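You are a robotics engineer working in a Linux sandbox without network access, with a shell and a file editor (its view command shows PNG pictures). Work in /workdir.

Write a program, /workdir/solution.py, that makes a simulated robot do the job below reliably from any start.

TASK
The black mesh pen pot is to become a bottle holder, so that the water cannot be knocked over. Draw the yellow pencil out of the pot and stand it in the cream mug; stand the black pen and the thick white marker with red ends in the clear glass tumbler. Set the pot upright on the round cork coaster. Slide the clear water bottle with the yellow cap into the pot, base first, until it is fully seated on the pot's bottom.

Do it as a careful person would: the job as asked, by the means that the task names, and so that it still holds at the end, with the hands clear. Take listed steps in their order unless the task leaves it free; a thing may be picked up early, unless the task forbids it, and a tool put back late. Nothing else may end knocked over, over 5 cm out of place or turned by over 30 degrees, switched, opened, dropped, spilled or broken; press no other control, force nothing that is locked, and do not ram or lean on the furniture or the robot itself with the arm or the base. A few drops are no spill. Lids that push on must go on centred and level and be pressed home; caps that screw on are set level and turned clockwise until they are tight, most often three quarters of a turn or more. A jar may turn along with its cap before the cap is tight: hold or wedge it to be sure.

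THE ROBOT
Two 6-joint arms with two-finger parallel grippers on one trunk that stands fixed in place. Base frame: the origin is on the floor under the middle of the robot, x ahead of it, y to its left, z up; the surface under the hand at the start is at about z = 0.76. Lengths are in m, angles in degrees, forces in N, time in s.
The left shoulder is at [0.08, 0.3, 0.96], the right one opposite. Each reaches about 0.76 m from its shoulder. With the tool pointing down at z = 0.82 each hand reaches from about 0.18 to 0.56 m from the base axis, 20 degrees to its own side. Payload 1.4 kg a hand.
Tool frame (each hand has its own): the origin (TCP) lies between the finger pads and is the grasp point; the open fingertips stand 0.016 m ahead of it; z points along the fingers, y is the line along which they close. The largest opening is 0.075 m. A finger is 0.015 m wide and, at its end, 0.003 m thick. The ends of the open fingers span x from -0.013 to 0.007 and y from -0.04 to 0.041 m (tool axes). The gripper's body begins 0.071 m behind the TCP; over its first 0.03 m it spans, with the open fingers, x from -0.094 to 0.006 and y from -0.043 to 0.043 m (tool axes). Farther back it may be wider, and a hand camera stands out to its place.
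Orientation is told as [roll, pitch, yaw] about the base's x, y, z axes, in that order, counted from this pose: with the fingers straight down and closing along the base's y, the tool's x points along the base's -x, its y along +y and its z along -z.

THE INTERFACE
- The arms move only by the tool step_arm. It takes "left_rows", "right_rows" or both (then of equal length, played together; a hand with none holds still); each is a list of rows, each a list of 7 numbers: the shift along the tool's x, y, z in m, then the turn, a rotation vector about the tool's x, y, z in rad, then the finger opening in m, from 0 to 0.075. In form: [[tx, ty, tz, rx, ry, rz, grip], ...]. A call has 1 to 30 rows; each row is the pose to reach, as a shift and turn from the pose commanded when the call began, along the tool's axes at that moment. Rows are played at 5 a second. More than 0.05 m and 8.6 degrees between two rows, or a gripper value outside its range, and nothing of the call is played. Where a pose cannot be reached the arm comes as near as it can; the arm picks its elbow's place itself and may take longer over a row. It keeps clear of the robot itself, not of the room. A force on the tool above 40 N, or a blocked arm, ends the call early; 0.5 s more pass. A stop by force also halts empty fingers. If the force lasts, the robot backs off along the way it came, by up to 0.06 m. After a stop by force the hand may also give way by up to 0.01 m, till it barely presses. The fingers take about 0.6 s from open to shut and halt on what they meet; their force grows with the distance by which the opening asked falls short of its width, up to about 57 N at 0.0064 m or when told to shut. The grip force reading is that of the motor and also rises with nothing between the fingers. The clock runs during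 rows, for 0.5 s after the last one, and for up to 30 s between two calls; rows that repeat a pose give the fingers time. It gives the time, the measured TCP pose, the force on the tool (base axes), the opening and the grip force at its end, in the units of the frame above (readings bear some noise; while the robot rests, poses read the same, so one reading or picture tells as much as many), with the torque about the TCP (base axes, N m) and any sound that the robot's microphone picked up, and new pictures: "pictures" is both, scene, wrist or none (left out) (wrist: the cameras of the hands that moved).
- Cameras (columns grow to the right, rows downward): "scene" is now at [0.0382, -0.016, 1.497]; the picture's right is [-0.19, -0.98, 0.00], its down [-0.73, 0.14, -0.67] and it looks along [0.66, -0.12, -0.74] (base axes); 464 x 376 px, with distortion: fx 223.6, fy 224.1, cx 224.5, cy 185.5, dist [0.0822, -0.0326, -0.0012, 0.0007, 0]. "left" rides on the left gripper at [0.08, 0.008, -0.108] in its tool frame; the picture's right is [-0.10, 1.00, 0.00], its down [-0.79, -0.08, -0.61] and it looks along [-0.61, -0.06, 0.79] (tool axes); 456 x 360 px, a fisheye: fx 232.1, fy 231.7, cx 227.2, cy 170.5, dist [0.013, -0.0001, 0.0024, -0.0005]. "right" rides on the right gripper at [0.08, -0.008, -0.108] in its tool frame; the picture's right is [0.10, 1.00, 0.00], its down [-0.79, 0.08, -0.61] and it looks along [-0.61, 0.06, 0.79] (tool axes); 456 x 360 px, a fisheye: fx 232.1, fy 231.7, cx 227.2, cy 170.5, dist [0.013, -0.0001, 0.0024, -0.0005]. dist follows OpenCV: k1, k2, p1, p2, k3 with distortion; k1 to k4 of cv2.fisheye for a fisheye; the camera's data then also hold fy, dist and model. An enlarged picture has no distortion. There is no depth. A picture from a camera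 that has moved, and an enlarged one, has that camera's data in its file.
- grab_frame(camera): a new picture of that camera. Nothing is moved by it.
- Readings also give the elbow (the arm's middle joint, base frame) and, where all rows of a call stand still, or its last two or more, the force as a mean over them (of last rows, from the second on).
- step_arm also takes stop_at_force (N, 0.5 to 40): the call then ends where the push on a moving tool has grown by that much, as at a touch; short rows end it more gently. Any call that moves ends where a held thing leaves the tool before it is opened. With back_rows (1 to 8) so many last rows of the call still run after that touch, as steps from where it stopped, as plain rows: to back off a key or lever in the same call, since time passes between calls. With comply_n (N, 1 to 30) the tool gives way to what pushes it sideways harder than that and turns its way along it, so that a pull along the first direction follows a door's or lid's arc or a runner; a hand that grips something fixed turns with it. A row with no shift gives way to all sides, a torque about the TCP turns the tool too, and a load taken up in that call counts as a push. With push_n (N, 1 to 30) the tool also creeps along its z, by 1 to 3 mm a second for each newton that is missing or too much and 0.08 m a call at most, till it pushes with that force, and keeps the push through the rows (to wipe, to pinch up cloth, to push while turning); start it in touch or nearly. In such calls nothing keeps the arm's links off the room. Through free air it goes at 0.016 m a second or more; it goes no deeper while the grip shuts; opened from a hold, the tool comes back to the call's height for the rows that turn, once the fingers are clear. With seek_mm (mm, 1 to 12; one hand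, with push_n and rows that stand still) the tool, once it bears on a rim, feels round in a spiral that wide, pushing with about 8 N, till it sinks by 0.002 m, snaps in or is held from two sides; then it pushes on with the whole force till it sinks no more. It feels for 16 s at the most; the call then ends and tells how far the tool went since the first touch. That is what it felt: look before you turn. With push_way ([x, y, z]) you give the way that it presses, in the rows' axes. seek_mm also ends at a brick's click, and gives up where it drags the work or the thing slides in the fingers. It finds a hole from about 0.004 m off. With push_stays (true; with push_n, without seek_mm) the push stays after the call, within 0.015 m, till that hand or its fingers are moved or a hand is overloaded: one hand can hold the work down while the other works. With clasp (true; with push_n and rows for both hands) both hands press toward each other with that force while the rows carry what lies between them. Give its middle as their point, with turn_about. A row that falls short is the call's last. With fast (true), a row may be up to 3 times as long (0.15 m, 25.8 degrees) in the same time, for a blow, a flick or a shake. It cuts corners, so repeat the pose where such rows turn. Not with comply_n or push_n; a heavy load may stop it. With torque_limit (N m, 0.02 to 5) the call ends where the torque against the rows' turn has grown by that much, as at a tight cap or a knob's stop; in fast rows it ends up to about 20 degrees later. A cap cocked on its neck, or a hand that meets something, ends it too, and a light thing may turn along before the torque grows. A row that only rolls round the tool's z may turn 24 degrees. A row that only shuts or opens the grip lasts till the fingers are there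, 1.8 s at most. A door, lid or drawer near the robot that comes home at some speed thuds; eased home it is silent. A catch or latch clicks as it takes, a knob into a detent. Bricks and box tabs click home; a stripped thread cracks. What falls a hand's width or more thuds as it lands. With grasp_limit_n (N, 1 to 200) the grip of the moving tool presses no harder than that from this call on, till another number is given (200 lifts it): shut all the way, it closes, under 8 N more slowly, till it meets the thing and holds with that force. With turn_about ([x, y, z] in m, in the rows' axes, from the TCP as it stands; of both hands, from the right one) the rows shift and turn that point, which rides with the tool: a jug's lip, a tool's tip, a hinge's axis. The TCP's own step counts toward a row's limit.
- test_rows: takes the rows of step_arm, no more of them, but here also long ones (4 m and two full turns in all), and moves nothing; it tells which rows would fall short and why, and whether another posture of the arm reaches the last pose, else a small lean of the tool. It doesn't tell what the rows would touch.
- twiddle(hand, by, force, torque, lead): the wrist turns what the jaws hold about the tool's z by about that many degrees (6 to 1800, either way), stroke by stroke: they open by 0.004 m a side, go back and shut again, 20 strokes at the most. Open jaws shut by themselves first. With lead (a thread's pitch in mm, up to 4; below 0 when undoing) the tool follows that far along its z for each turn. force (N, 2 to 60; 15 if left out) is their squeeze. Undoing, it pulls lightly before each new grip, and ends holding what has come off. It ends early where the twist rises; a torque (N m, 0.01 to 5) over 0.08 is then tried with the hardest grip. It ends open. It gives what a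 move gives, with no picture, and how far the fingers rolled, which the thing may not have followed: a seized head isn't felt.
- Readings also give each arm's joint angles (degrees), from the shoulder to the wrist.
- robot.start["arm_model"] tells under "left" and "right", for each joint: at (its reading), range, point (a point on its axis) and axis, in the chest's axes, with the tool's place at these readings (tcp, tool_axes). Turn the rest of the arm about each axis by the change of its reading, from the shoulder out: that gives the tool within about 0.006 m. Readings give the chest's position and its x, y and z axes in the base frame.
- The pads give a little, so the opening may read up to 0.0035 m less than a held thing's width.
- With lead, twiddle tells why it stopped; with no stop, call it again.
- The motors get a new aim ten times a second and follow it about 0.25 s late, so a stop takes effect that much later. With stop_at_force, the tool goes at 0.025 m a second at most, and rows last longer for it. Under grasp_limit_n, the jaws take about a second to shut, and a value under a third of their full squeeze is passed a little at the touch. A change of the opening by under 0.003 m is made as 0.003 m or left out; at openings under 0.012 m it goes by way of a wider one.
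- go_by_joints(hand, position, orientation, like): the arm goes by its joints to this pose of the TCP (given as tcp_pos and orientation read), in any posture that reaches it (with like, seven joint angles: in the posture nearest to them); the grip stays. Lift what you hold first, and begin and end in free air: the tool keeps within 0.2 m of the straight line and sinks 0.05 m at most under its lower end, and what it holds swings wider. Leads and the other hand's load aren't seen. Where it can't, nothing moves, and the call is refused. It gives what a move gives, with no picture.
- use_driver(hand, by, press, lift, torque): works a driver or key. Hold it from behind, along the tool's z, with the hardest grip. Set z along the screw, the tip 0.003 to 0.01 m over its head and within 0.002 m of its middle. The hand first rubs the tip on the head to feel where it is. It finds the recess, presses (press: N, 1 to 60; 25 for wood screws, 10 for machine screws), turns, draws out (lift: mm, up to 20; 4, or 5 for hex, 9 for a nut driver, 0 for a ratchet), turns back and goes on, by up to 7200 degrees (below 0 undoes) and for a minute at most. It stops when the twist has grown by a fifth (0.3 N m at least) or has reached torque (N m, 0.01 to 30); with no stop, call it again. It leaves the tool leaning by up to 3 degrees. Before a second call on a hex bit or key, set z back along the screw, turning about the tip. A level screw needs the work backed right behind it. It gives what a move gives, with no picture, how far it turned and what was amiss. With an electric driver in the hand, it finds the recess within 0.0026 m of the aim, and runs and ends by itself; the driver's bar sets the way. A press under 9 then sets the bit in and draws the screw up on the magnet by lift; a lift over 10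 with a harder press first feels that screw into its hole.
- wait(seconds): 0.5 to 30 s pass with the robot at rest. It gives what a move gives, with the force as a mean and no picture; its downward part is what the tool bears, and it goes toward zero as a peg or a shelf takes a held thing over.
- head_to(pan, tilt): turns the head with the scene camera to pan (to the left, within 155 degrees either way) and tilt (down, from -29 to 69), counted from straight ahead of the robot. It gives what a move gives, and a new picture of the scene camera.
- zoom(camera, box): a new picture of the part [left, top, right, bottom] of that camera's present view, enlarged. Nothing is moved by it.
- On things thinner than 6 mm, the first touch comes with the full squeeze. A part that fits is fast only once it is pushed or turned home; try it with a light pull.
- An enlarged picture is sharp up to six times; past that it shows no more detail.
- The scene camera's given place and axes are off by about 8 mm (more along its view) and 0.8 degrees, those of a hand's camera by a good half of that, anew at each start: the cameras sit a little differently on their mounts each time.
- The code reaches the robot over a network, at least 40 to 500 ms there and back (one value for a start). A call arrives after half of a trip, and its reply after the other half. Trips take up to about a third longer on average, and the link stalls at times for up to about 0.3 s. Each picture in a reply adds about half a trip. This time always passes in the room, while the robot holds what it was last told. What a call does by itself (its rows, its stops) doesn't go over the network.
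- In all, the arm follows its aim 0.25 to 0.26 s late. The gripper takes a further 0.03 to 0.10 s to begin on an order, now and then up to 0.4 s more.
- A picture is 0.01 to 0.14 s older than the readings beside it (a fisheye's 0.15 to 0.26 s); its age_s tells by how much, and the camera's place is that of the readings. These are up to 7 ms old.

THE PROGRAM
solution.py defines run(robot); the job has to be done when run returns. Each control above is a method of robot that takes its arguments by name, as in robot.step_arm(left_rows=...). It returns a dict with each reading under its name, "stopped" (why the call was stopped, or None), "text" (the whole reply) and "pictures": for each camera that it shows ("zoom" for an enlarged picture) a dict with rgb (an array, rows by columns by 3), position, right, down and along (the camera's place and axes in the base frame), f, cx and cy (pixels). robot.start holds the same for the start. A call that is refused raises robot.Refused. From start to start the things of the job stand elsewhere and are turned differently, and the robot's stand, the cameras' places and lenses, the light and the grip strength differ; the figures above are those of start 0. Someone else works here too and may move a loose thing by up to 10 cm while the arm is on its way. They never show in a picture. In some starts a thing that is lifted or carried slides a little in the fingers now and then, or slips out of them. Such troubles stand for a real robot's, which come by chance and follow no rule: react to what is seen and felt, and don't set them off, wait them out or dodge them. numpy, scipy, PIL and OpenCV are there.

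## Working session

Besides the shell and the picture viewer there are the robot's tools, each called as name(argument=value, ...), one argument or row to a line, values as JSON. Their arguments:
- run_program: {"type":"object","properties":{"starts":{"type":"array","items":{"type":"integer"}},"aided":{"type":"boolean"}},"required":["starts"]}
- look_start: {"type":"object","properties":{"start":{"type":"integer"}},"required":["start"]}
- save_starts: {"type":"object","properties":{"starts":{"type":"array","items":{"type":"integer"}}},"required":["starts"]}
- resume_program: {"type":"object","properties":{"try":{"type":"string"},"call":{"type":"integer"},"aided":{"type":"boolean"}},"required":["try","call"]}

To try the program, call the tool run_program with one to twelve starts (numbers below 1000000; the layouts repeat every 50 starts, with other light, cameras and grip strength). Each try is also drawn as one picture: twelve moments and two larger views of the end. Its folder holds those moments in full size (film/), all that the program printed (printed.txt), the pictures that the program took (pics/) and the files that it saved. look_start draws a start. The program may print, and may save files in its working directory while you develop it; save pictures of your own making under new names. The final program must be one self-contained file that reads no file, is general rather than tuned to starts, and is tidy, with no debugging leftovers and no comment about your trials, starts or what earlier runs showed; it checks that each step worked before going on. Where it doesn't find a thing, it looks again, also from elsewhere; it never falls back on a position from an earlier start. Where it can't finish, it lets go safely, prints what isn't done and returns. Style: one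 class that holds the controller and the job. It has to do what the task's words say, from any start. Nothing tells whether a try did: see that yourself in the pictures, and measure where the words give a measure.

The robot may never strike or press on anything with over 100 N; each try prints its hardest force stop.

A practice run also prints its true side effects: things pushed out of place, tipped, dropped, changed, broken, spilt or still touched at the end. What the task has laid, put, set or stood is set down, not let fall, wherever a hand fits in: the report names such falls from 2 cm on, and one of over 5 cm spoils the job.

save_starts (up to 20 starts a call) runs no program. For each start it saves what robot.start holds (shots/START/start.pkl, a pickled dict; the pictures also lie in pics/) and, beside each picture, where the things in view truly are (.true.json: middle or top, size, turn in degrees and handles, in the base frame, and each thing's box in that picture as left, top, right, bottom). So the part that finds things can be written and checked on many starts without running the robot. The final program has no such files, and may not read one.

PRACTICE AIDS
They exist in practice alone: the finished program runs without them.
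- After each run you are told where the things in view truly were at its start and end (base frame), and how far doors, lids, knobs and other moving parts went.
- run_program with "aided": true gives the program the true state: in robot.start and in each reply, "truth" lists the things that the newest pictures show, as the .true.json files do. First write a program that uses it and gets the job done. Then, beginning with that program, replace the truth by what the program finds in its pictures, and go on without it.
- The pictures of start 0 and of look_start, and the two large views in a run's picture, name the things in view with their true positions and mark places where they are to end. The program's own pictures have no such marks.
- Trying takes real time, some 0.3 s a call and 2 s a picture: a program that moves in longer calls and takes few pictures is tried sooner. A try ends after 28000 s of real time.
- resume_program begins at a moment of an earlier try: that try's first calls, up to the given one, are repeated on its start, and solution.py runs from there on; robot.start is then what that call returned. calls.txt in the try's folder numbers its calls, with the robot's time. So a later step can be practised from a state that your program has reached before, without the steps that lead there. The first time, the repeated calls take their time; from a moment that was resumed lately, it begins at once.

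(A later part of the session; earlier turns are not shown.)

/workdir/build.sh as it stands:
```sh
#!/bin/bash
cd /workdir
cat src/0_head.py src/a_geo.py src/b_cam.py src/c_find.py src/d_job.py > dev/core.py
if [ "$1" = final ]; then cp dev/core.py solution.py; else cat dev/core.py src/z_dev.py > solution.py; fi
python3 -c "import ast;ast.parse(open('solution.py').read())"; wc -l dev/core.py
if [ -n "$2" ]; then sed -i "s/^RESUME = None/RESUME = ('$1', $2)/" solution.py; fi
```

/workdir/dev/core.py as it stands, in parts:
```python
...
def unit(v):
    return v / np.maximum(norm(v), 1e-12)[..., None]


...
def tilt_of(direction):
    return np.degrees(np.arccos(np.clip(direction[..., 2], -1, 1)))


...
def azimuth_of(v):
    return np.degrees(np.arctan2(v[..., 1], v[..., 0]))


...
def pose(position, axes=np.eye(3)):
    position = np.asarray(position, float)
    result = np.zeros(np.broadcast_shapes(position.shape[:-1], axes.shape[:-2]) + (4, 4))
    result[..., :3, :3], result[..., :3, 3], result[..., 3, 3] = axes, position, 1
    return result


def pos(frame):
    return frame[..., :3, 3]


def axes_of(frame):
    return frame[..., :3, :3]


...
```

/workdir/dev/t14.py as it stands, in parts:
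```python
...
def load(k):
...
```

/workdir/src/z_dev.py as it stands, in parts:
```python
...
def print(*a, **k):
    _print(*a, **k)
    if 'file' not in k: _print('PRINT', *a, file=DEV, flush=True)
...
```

```bash
cd /workdir && for s in 127 130 120; do python3 - $s <<'E'
import sys,itertools
L=[l.split() for l in open(f'runs/039_start{sys.argv[1]}/calls.txt')]
out=[]
for k,g in itertools.groupby(L,key=lambda l:'M' if l[3]=='step_arm' else 'p'):
    g=list(g); out.append(f'{k}{len(g)}' + (f'@{g[0][0]}/{float(g[0][1]):.0f}s' if k=='p' and len(g)>=8 else ''))
print(sys.argv[1],' '.join(out))
E
done; ls runs/039_start127/pics | grep png | tr '\n' ' ' | sed 's/\.png//g; s/_zoom/z/g; s/_left/L/g; s/_right/R/g'; cat runs/039_start127/pics/*_right.json | head -c 600
```

```text
127 M3 p1 M1 p1 M1 p1 M1 p1 M1 p1 M1 p1 M1 p1 M1 p8@18/28s M2 p10@28/43s M4 p5 M9 p5 M3 p5 M11 p5 M8 p10@93/139s M5 p5 M9 p5 M13 p5 M8 p10@153/241s M5 p5 M6 p5 M3 p5 M13 p5 M7 p10@217/347s M4 p5 M6 p5 M3 p5 M2 p5 M1 p5 M10 p5 M8 p10@291/449s M5 p5 M10 p5 M4 p5 M11 p10@346/525s M4 p5 M12 p2 M1 p4 M14 p4 M10 p10@412/621s
130 M3 p1 M1 p1 M1 p1 M1 p1 M1 p1 M1 p1 M1 p1 M1 p8@18/26s M2 p10@28/39s M4 p5 M8 p5 M3 p5 M10 p5 M8 p10@91/128s M3 p5 M5 p5 M4 p5 M10 p5 M8 p10@151/214s M3 p5 M1 p5 M1 p5 M8 p10@189/267s M3 p5 M1 p5 M5 p5 M3 p5 M1 p5 M10 p5 M9 p10@261/360s M4 p5 M7 p5 M4 p5 M10 p10@311/424s M3 p5 M10 p2 M1 p4 M11 p4 M10 p10@371/511s
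120 M3 p1 M1 p1 M1 p1 M1 p1 M1 p1 M1 p1 M1 p1 M1 p8@18/30s M2 p10@28/46s M3 p5 M5 p5 M3 p5 M12 p5 M8 p10@89/146s M3 p5 M4 p5 M3 p5 M9 p5 M8 p10@146/243s M3 p5 M1 p5 M2 p10@172/281s M3 p5 M5 p5 M3 p5 M9 p5 M9 p10@231/374s M3 p5 M9 p5 M3 p5 M10 p10@281/452s M3 p5 M8 p2 M1 p4 M12 p5 M10 p10@341/553s
000L 000R 000_scene 005L 007R 010L 012R 015L 017R 020L 022R 023_scene 024z 025z 026z 027z 028z 029z 033z 034z 035z 036z 037z 038z 039L 041z 042R 043z 050L 051z 052R 053z 054z 067L 068z 069R 070z 071z 077L 078z 079R 080z 081z 096L 097z 098R 099z 100z 111z 112z 113z 114z 115z 116z 117L 119z 120R 121z 129L 130z 131R 132z 133z 145L 146z 147R 148z 149z 165L 166z 167R 168z 169z 179z 180z 181z 182z 183z 184z 185L 187z 188R 189z 196L 197z 198R 199z 200z 208L 209z 210R 211z 212z 217L 218z 219R 220z 221z 236L 237z 238R 239z 240z 249z 250z 251z 252z 253z 254z 255L 257z 258R 259z 265L 266z 267R 268z 269z 276L 277z 278R 279z 280z 285L 286z 287R 288z 289z 292L 293z 294R 295z 296z 298L 299z 300R 301z 302z 314L 315z 316R 317z 318z 328z 329z 330z 331z 332z 333z 334L 335z 336R 337z 344L 345z 346R 347z 348z 360L 361z 362R 363z 364z 369L 370z 371R 372z 373z 386z 387z 388z 389z 390z 391z 392L 393z 394R 395z 400L 401z 402R 403z 404z 418L 419z 421L 422z 423R 424z 440L 441z 442R 443z 455z 456z 457z 458z 459z 460z 461L 462z 463R 464z {"position": [0.2217, -0.3102, 0.9892], "right": [-0.0973, 0.9952, -0.0073], "down": [0.7795, 0.0809, 0.6211], "along": [0.6187, 0.0547, -0.7836], "f": 232.1, "cx": 227.2, "cy": 170.5, "fy": 231.7, "dist": [0.013, -0.0001, 0.0024, -0.0005], "model": "fisheye", "age_s": 0.195}{"position": [0.2884, -0.3263, 1.134], "right": [-0.0892, 0.9954, -0.0331], "down": [0.5602, 0.0777, 0.8247], "along": [0.8236, 0.055, -0.5645], "f": 232.1, "cx": 227.2, "cy": 170.5, "fy": 231.7, "dist":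 [0.013, -0.0001, 0.0024, -0.0005], "model": "fisheye", "age_s": 0.193}{"position": [0.287, -0.1603, 1.0954], "right": [-
```

View /workdir/runs/039_start127/film.png

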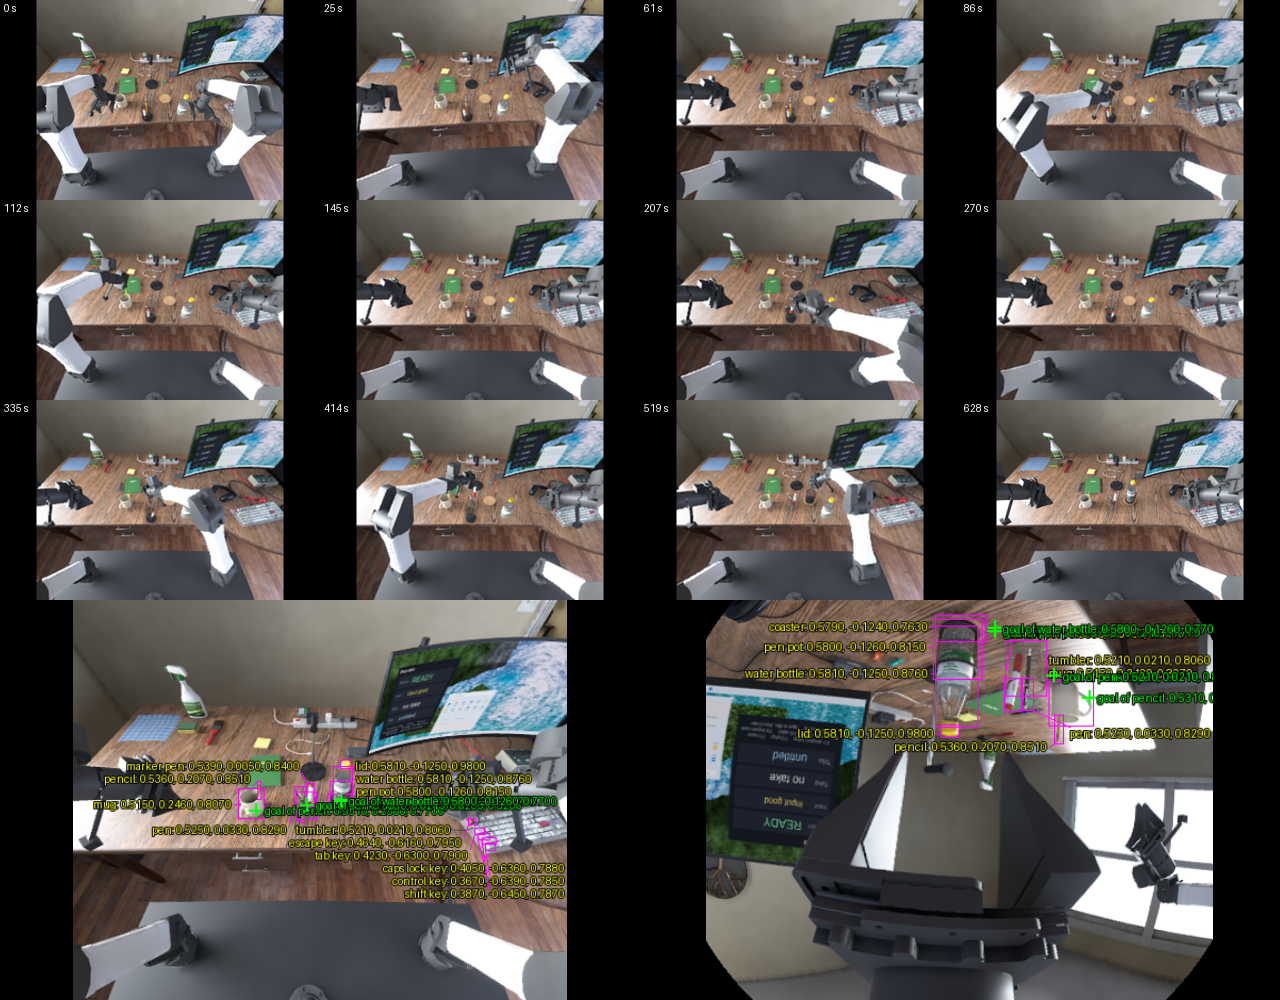

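```bash
cd /workdir && sed -n 104,156p runs/039_start127/calls.txt | awk '{printf "%s:%s%s ",$1,$2,substr($4,1,1)}'; echo; python3 - <<'E'
import sys,json; sys.path.insert(0,'dev')
from core import *
np.set_printoptions(precision=1,suppress=True,linewidth=200)
d='runs/039_start127/pics/'
j=json.load(open(d+'000_right.json')); cam=lambda j:pose(j['position'],np.transpose([j['right'],j['down'],j['along']]))
mount=pose([0.08,-0.008,-0.108],np.transpose([[0.10,1,0],[-0.79,0.08,-0.61],[-0.61,0.06,0.79]]))
for n in (120,131,147,167,188,198,210):
    T=cam(json.load(open(d+'%03d_right.json'%n)))@np.linalg.inv(mount); print(n,pos(T)*1000,'az %.0f dip %.0f'%(azimuth_of(axes_of(T)[:,2]),tilt_of(unit(axes_of(T)[:,2]))-90))
ims=[cv2.resize(cv2.imread(d+n+'.png'),(400,320)) for n in ('130_zoom','132_zoom','133_zoom','146_zoom','148_zoom','149_zoom','166_zoom','168_zoom','169_zoom')]
cv2.imwrite('view/a.png',np.vstack([np.hstack(ims[i:i+3]) for i in (0,3,6)]))
E
grep -E ' plan |PICK|STALL|TEXT' runs/040_start127/dev.txt | cut -c1-150 | head -24
```

```text
104:169.6s 105:173.7s 106:174.9s 107:176.2s 108:176.4g 109:177.0z 110:177.2g 111:177.8z 112:178.1z 113:181.9s 114:183.2s 115:185.6s 116:187.3s 117:190.2s 118:191.8s 119:194.5s 120:195.8s 121:197.0s 122:197.2g 123:197.9z 124:198.2g 125:198.8z 126:199.0z 127:201.8s 128:203.1s 129:204.7s 130:206.8s 131:208.5s 132:210.5s 133:212.2s 134:213.8s 135:215.5s 136:217.2s 137:218.7s 138:220.3s 139:221.8s 140:221.9g 141:222.2z 142:222.4g 143:223.1z 144:223.3z 145:225.9s 146:227.6s 147:229.0s 148:230.3s 149:231.7s 150:234.6s 151:235.9s 152:240.5s 153:240.6z 154:240.9z 155:241.1z 156:241.3z 
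120 [ 323.  -338.7 1100.1] az 30 dip 36
131 [354.3  51.5 970.1] az 39 dip 21
147 [ 359.8   34.5 1049.2] az 46 dip 13
167 [359.7  30.5 941.8] az 45 dip 11
188 [ 324.1 -337.7 1100.4] az 29 dip 36
198 [387.7  67.8 976.9] az 46 dip 26
210 [402.9  92.2 965.7] az 44 dip 27
[37 42/91s]  plan pencil left cost 1.6 [433.1  41.5 907. ] az -37 dip 48
[37 42/93s]  plan pencil right cost 2.5 [433.4  37.9 907. ] az 44 dip 38
[37 42/93s] PICK pencil left
[46 66/128s]  plan pencil left cost 1.8 [432.2  41.  907.2] az -36 dip 48
[59 88/164s]  plan place ('left', 'mug') [521.5 209.9 917.2] az -25 dip 46
[65 93/189s]  plan place ('left', 'mug') [522.6 208.4 915.9] az -25 dip 45
[99 131/280s]  plan pen left cost 19.2 [409.9  64.6 883.5] az 24 dip 77
[99 131/284s]  plan pen right cost 21.7 [410.1  64.2 883.5] az 33 dip 64
[99 131/288s]  plan marker left cost 10.9 [384.7  51.1 881.6] az 16 dip 42
[99 131/292s]  plan marker right cost 7.7 [385.5  49.3 881.6] az 32 dip 32
[99 131/292s] PICK marker right
[109 166/331s]  plan marker right cost 8.6 [386.7  50.  884. ] az 32 dip 32
[121 186/370s]  plan place ('right', 'tumbler') [489.5  40.6 895.6] az 35 dip 31
[131 195/398s]  plan place ('right', 'tumbler') [487.   38.7 899. ] az 35 dip 28
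[164 235/496s]  plan pen left cost 8.4 [410.2  68.3 881.7] az -36 dip 22
[164 235/499s]  plan pen right cost 7.5 [411.1  64.2 882.2] az 56 dip 32
[164 235/499s] PICK pen right
[174 260/530s]  plan pen right cost 8.2 [411.6  62.3 882.6] az 57 dip 36
[187 283/570s]  plan place ('right', 'tumbler') [536.3  -1.4 896.6] az 53 dip 31
[195 290/594s]  plan place ('right', 'tumbler') [537.9   4.2 897.5] az 45 dip 36
[228 330/705s]  plan pot left cost 7.5 [374.1   7.8 849.6] az -40 dip 35
[228 330/705s]  plan pot right cost 5.4 [357.8  43.3 846.6] az 88 dip 45
[228 330/705s] PICK pot right
[239 349/746s]  plan pot right cost 5.4 [358.3  43.2 846.6] az 88 dip 45
```

View /workdir/view/a.png

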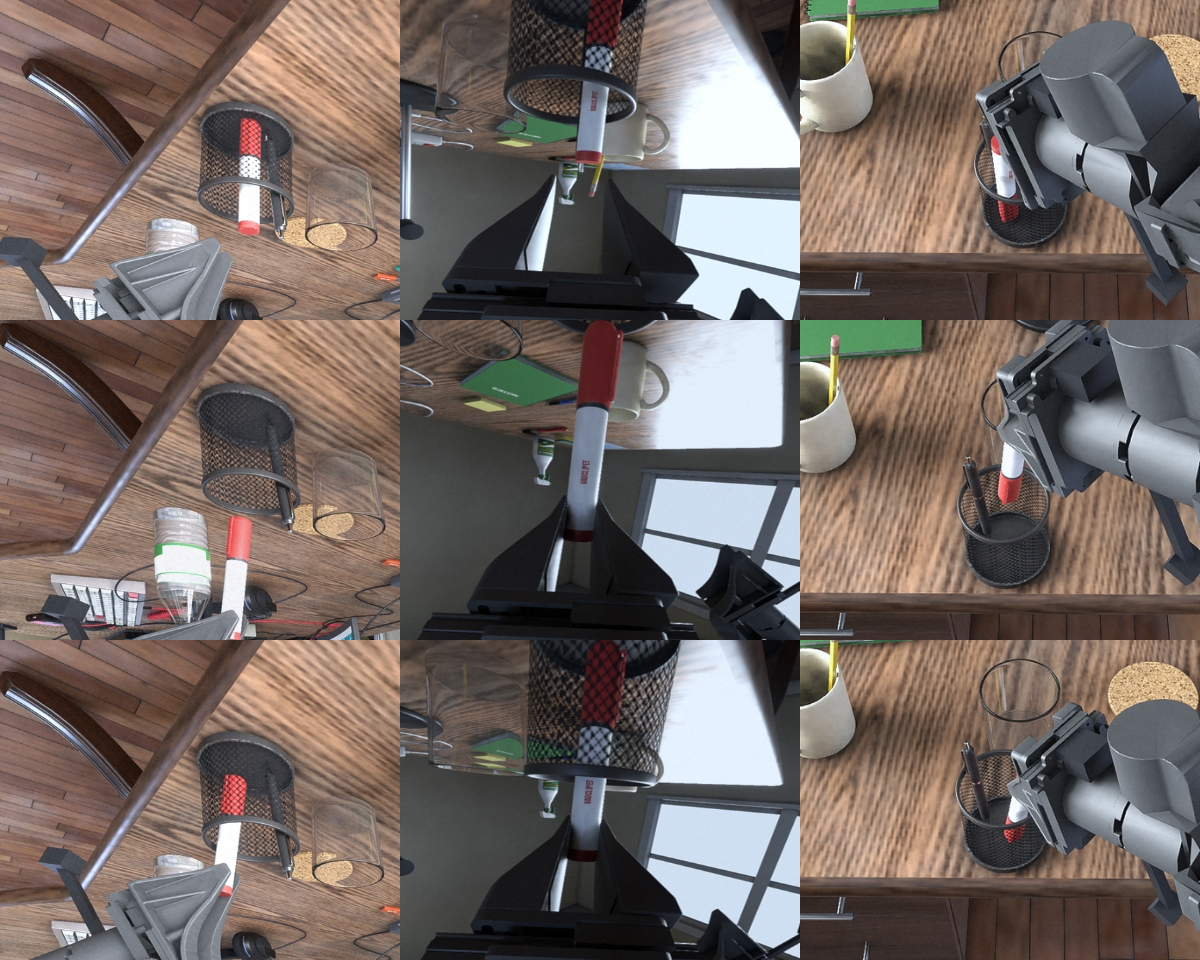

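```bash
cd /workdir && ./build.sh final && cmp solution.py dev/final_v1.py && echo same && wc -l solution.py && sed -n 1,60p solution.py && grep -n "open(\|truth\|pickle\|imwrite\|save" solution.py
```

```text
1563 dev/core.py
same
1563 solution.py
"""Turns the mesh pen pot into a bottle holder: pencil to the mug, pen and marker to the tumbler, pot onto the
coaster, bottle into the pot.

The joints are soft, so their readings do not tell where a tool truly is. Each hand camera is therefore matched to
the grain of the table top as the scene camera shows it, and a Kalman filter learns the arms' faults from that. The
things are found by fitting their shapes and tones to enlarged pictures of all three cameras. Grips and ways are
chosen among many, with a model of the hand in spheres. After each move all things are looked for afresh, and what
is seen decides the next move; a step that went wrong raises RuntimeError and is simply planned again.

Lengths are in m and angles in degrees unless noted. A pose or frame is a 4 x 4 matrix; a step is a shift followed
by a rotation vector. Most functions also take stacks of these.
"""
from types import SimpleNamespace as Record

import cv2
import numpy as np
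from scipy.spatial.transform import Rotation

TABLE = 0.76
UP = np.array([0.0, 0.0, 1.0])
SIDES = {'left': 1, 'right': -1}
OTHER = {'left': 'right', 'right': 'left'}
JOINTS = [0, 1, 3, 4, 5, 6]     # the readings that belong to joints that move
OPEN = 0.075

# Edges of a finger as its hand's camera sees them (tool frame, y counted from the finger's inner face).
FINGER_BACK = np.array([[7, 2.93, 14.5], [7, 4.9, 4], [7, 6.77, -8], [7, 10.93, -20], [7, 16.1, -32],
                        [7, 20.95, -44]]) / 1000
FINGER_SLANT = np.array([[-6, 0.32, 15], [-20, 0.88, 1], [-35, 2.14, -14], [-50, 3.32, -29]]) / 1000
FINGER_TIP = np.array([[7, 0.5, 14.6], [7, 2.5, 14.6]]) / 1000
# A finger in slices: z and thickness in mm, and spheres across it.
FINGER_SLICES = [(14.5, 3, 3), (9, 4, 4), (3, 5, 5), (-4, 6.5, 5), (-12, 8.5, 5), (-22, 12, 5), (-34, 17, 4),
                 (-48, 23, 4), (-58, 27, 3)]
PARTNER_MIDDLES = np.array([[-0.01, 0.0, -0.07], [-0.06, 0.0, -0.2]])    # of spheres that hold the other hand
HAND_WEIGHT, HAND_MIDDLE = 8.0, np.array([[-0.04, 0.0, -0.11]])

# How far each joint trails its aim (rad): per N m of load, and by friction.
GIVE = 1 / np.array([80, 80, 80, 10, 10, 10])
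DRAG = np.radians([0.14, 0.42, 0.28, 0.18, 0.15, 0.14])

# How far an arm's faults may go (m, rad), in the order of fault_effects: what only holds near one posture,
# joint offsets, give per N m, the shoulder's place and lean, the tool's twist, the links' lengths.
FAULT_SPREAD = np.r_[[0.0008] * 3, [0.002] * 3,
                     np.radians([0.3, 0.3, 0.6, 2.2, 1.5, 2.0]), np.radians([0, 0.1, 0.15, 1.2, 1.2, 1.2]),
                     [0.010, 0.004, 0.003], np.radians([0.5, 0.5, 0]), np.radians([0.3] * 3), [0.008] * 2]
SCENE_SPREAD = np.array([0.005] * 3 + [0.01] * 3)
# Poses of the left hand (x, y, z, azimuth, dip) that show its camera the table; the right hand mirrors them.
CALIBRATION_POSES = [(0.40, 0.32, 1.06, 0, 72), (0.42, 0.14, 1.08, -5, 45), (0.55, 0.26, 1.08, -25, 38),
                     (0.30, 0.36, 1.08, 5, 60)]
# Places from which the left hand watches the things: the usual one, and those to look again from.
POSTS = np.array([(0.32, 0.32, 1.09), (0.46, 0.36, 1.09), (0.38, 0.19, 1.11)])
# Where a held thing is aimed, one try after the other, from where its holder is seen.
ASIDE = 0.0045 * np.array([(0, 0, 0), (0, 0, 0), (1, 0, 0), (0, -1, 0), (-1, 0, 0), (0, 1, 0)])
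MOST_ROUNDS = 16


# ---------------------------------------------------------------- geometry

def norm(v):
    return np.linalg.norm(v, axis=-1)
```

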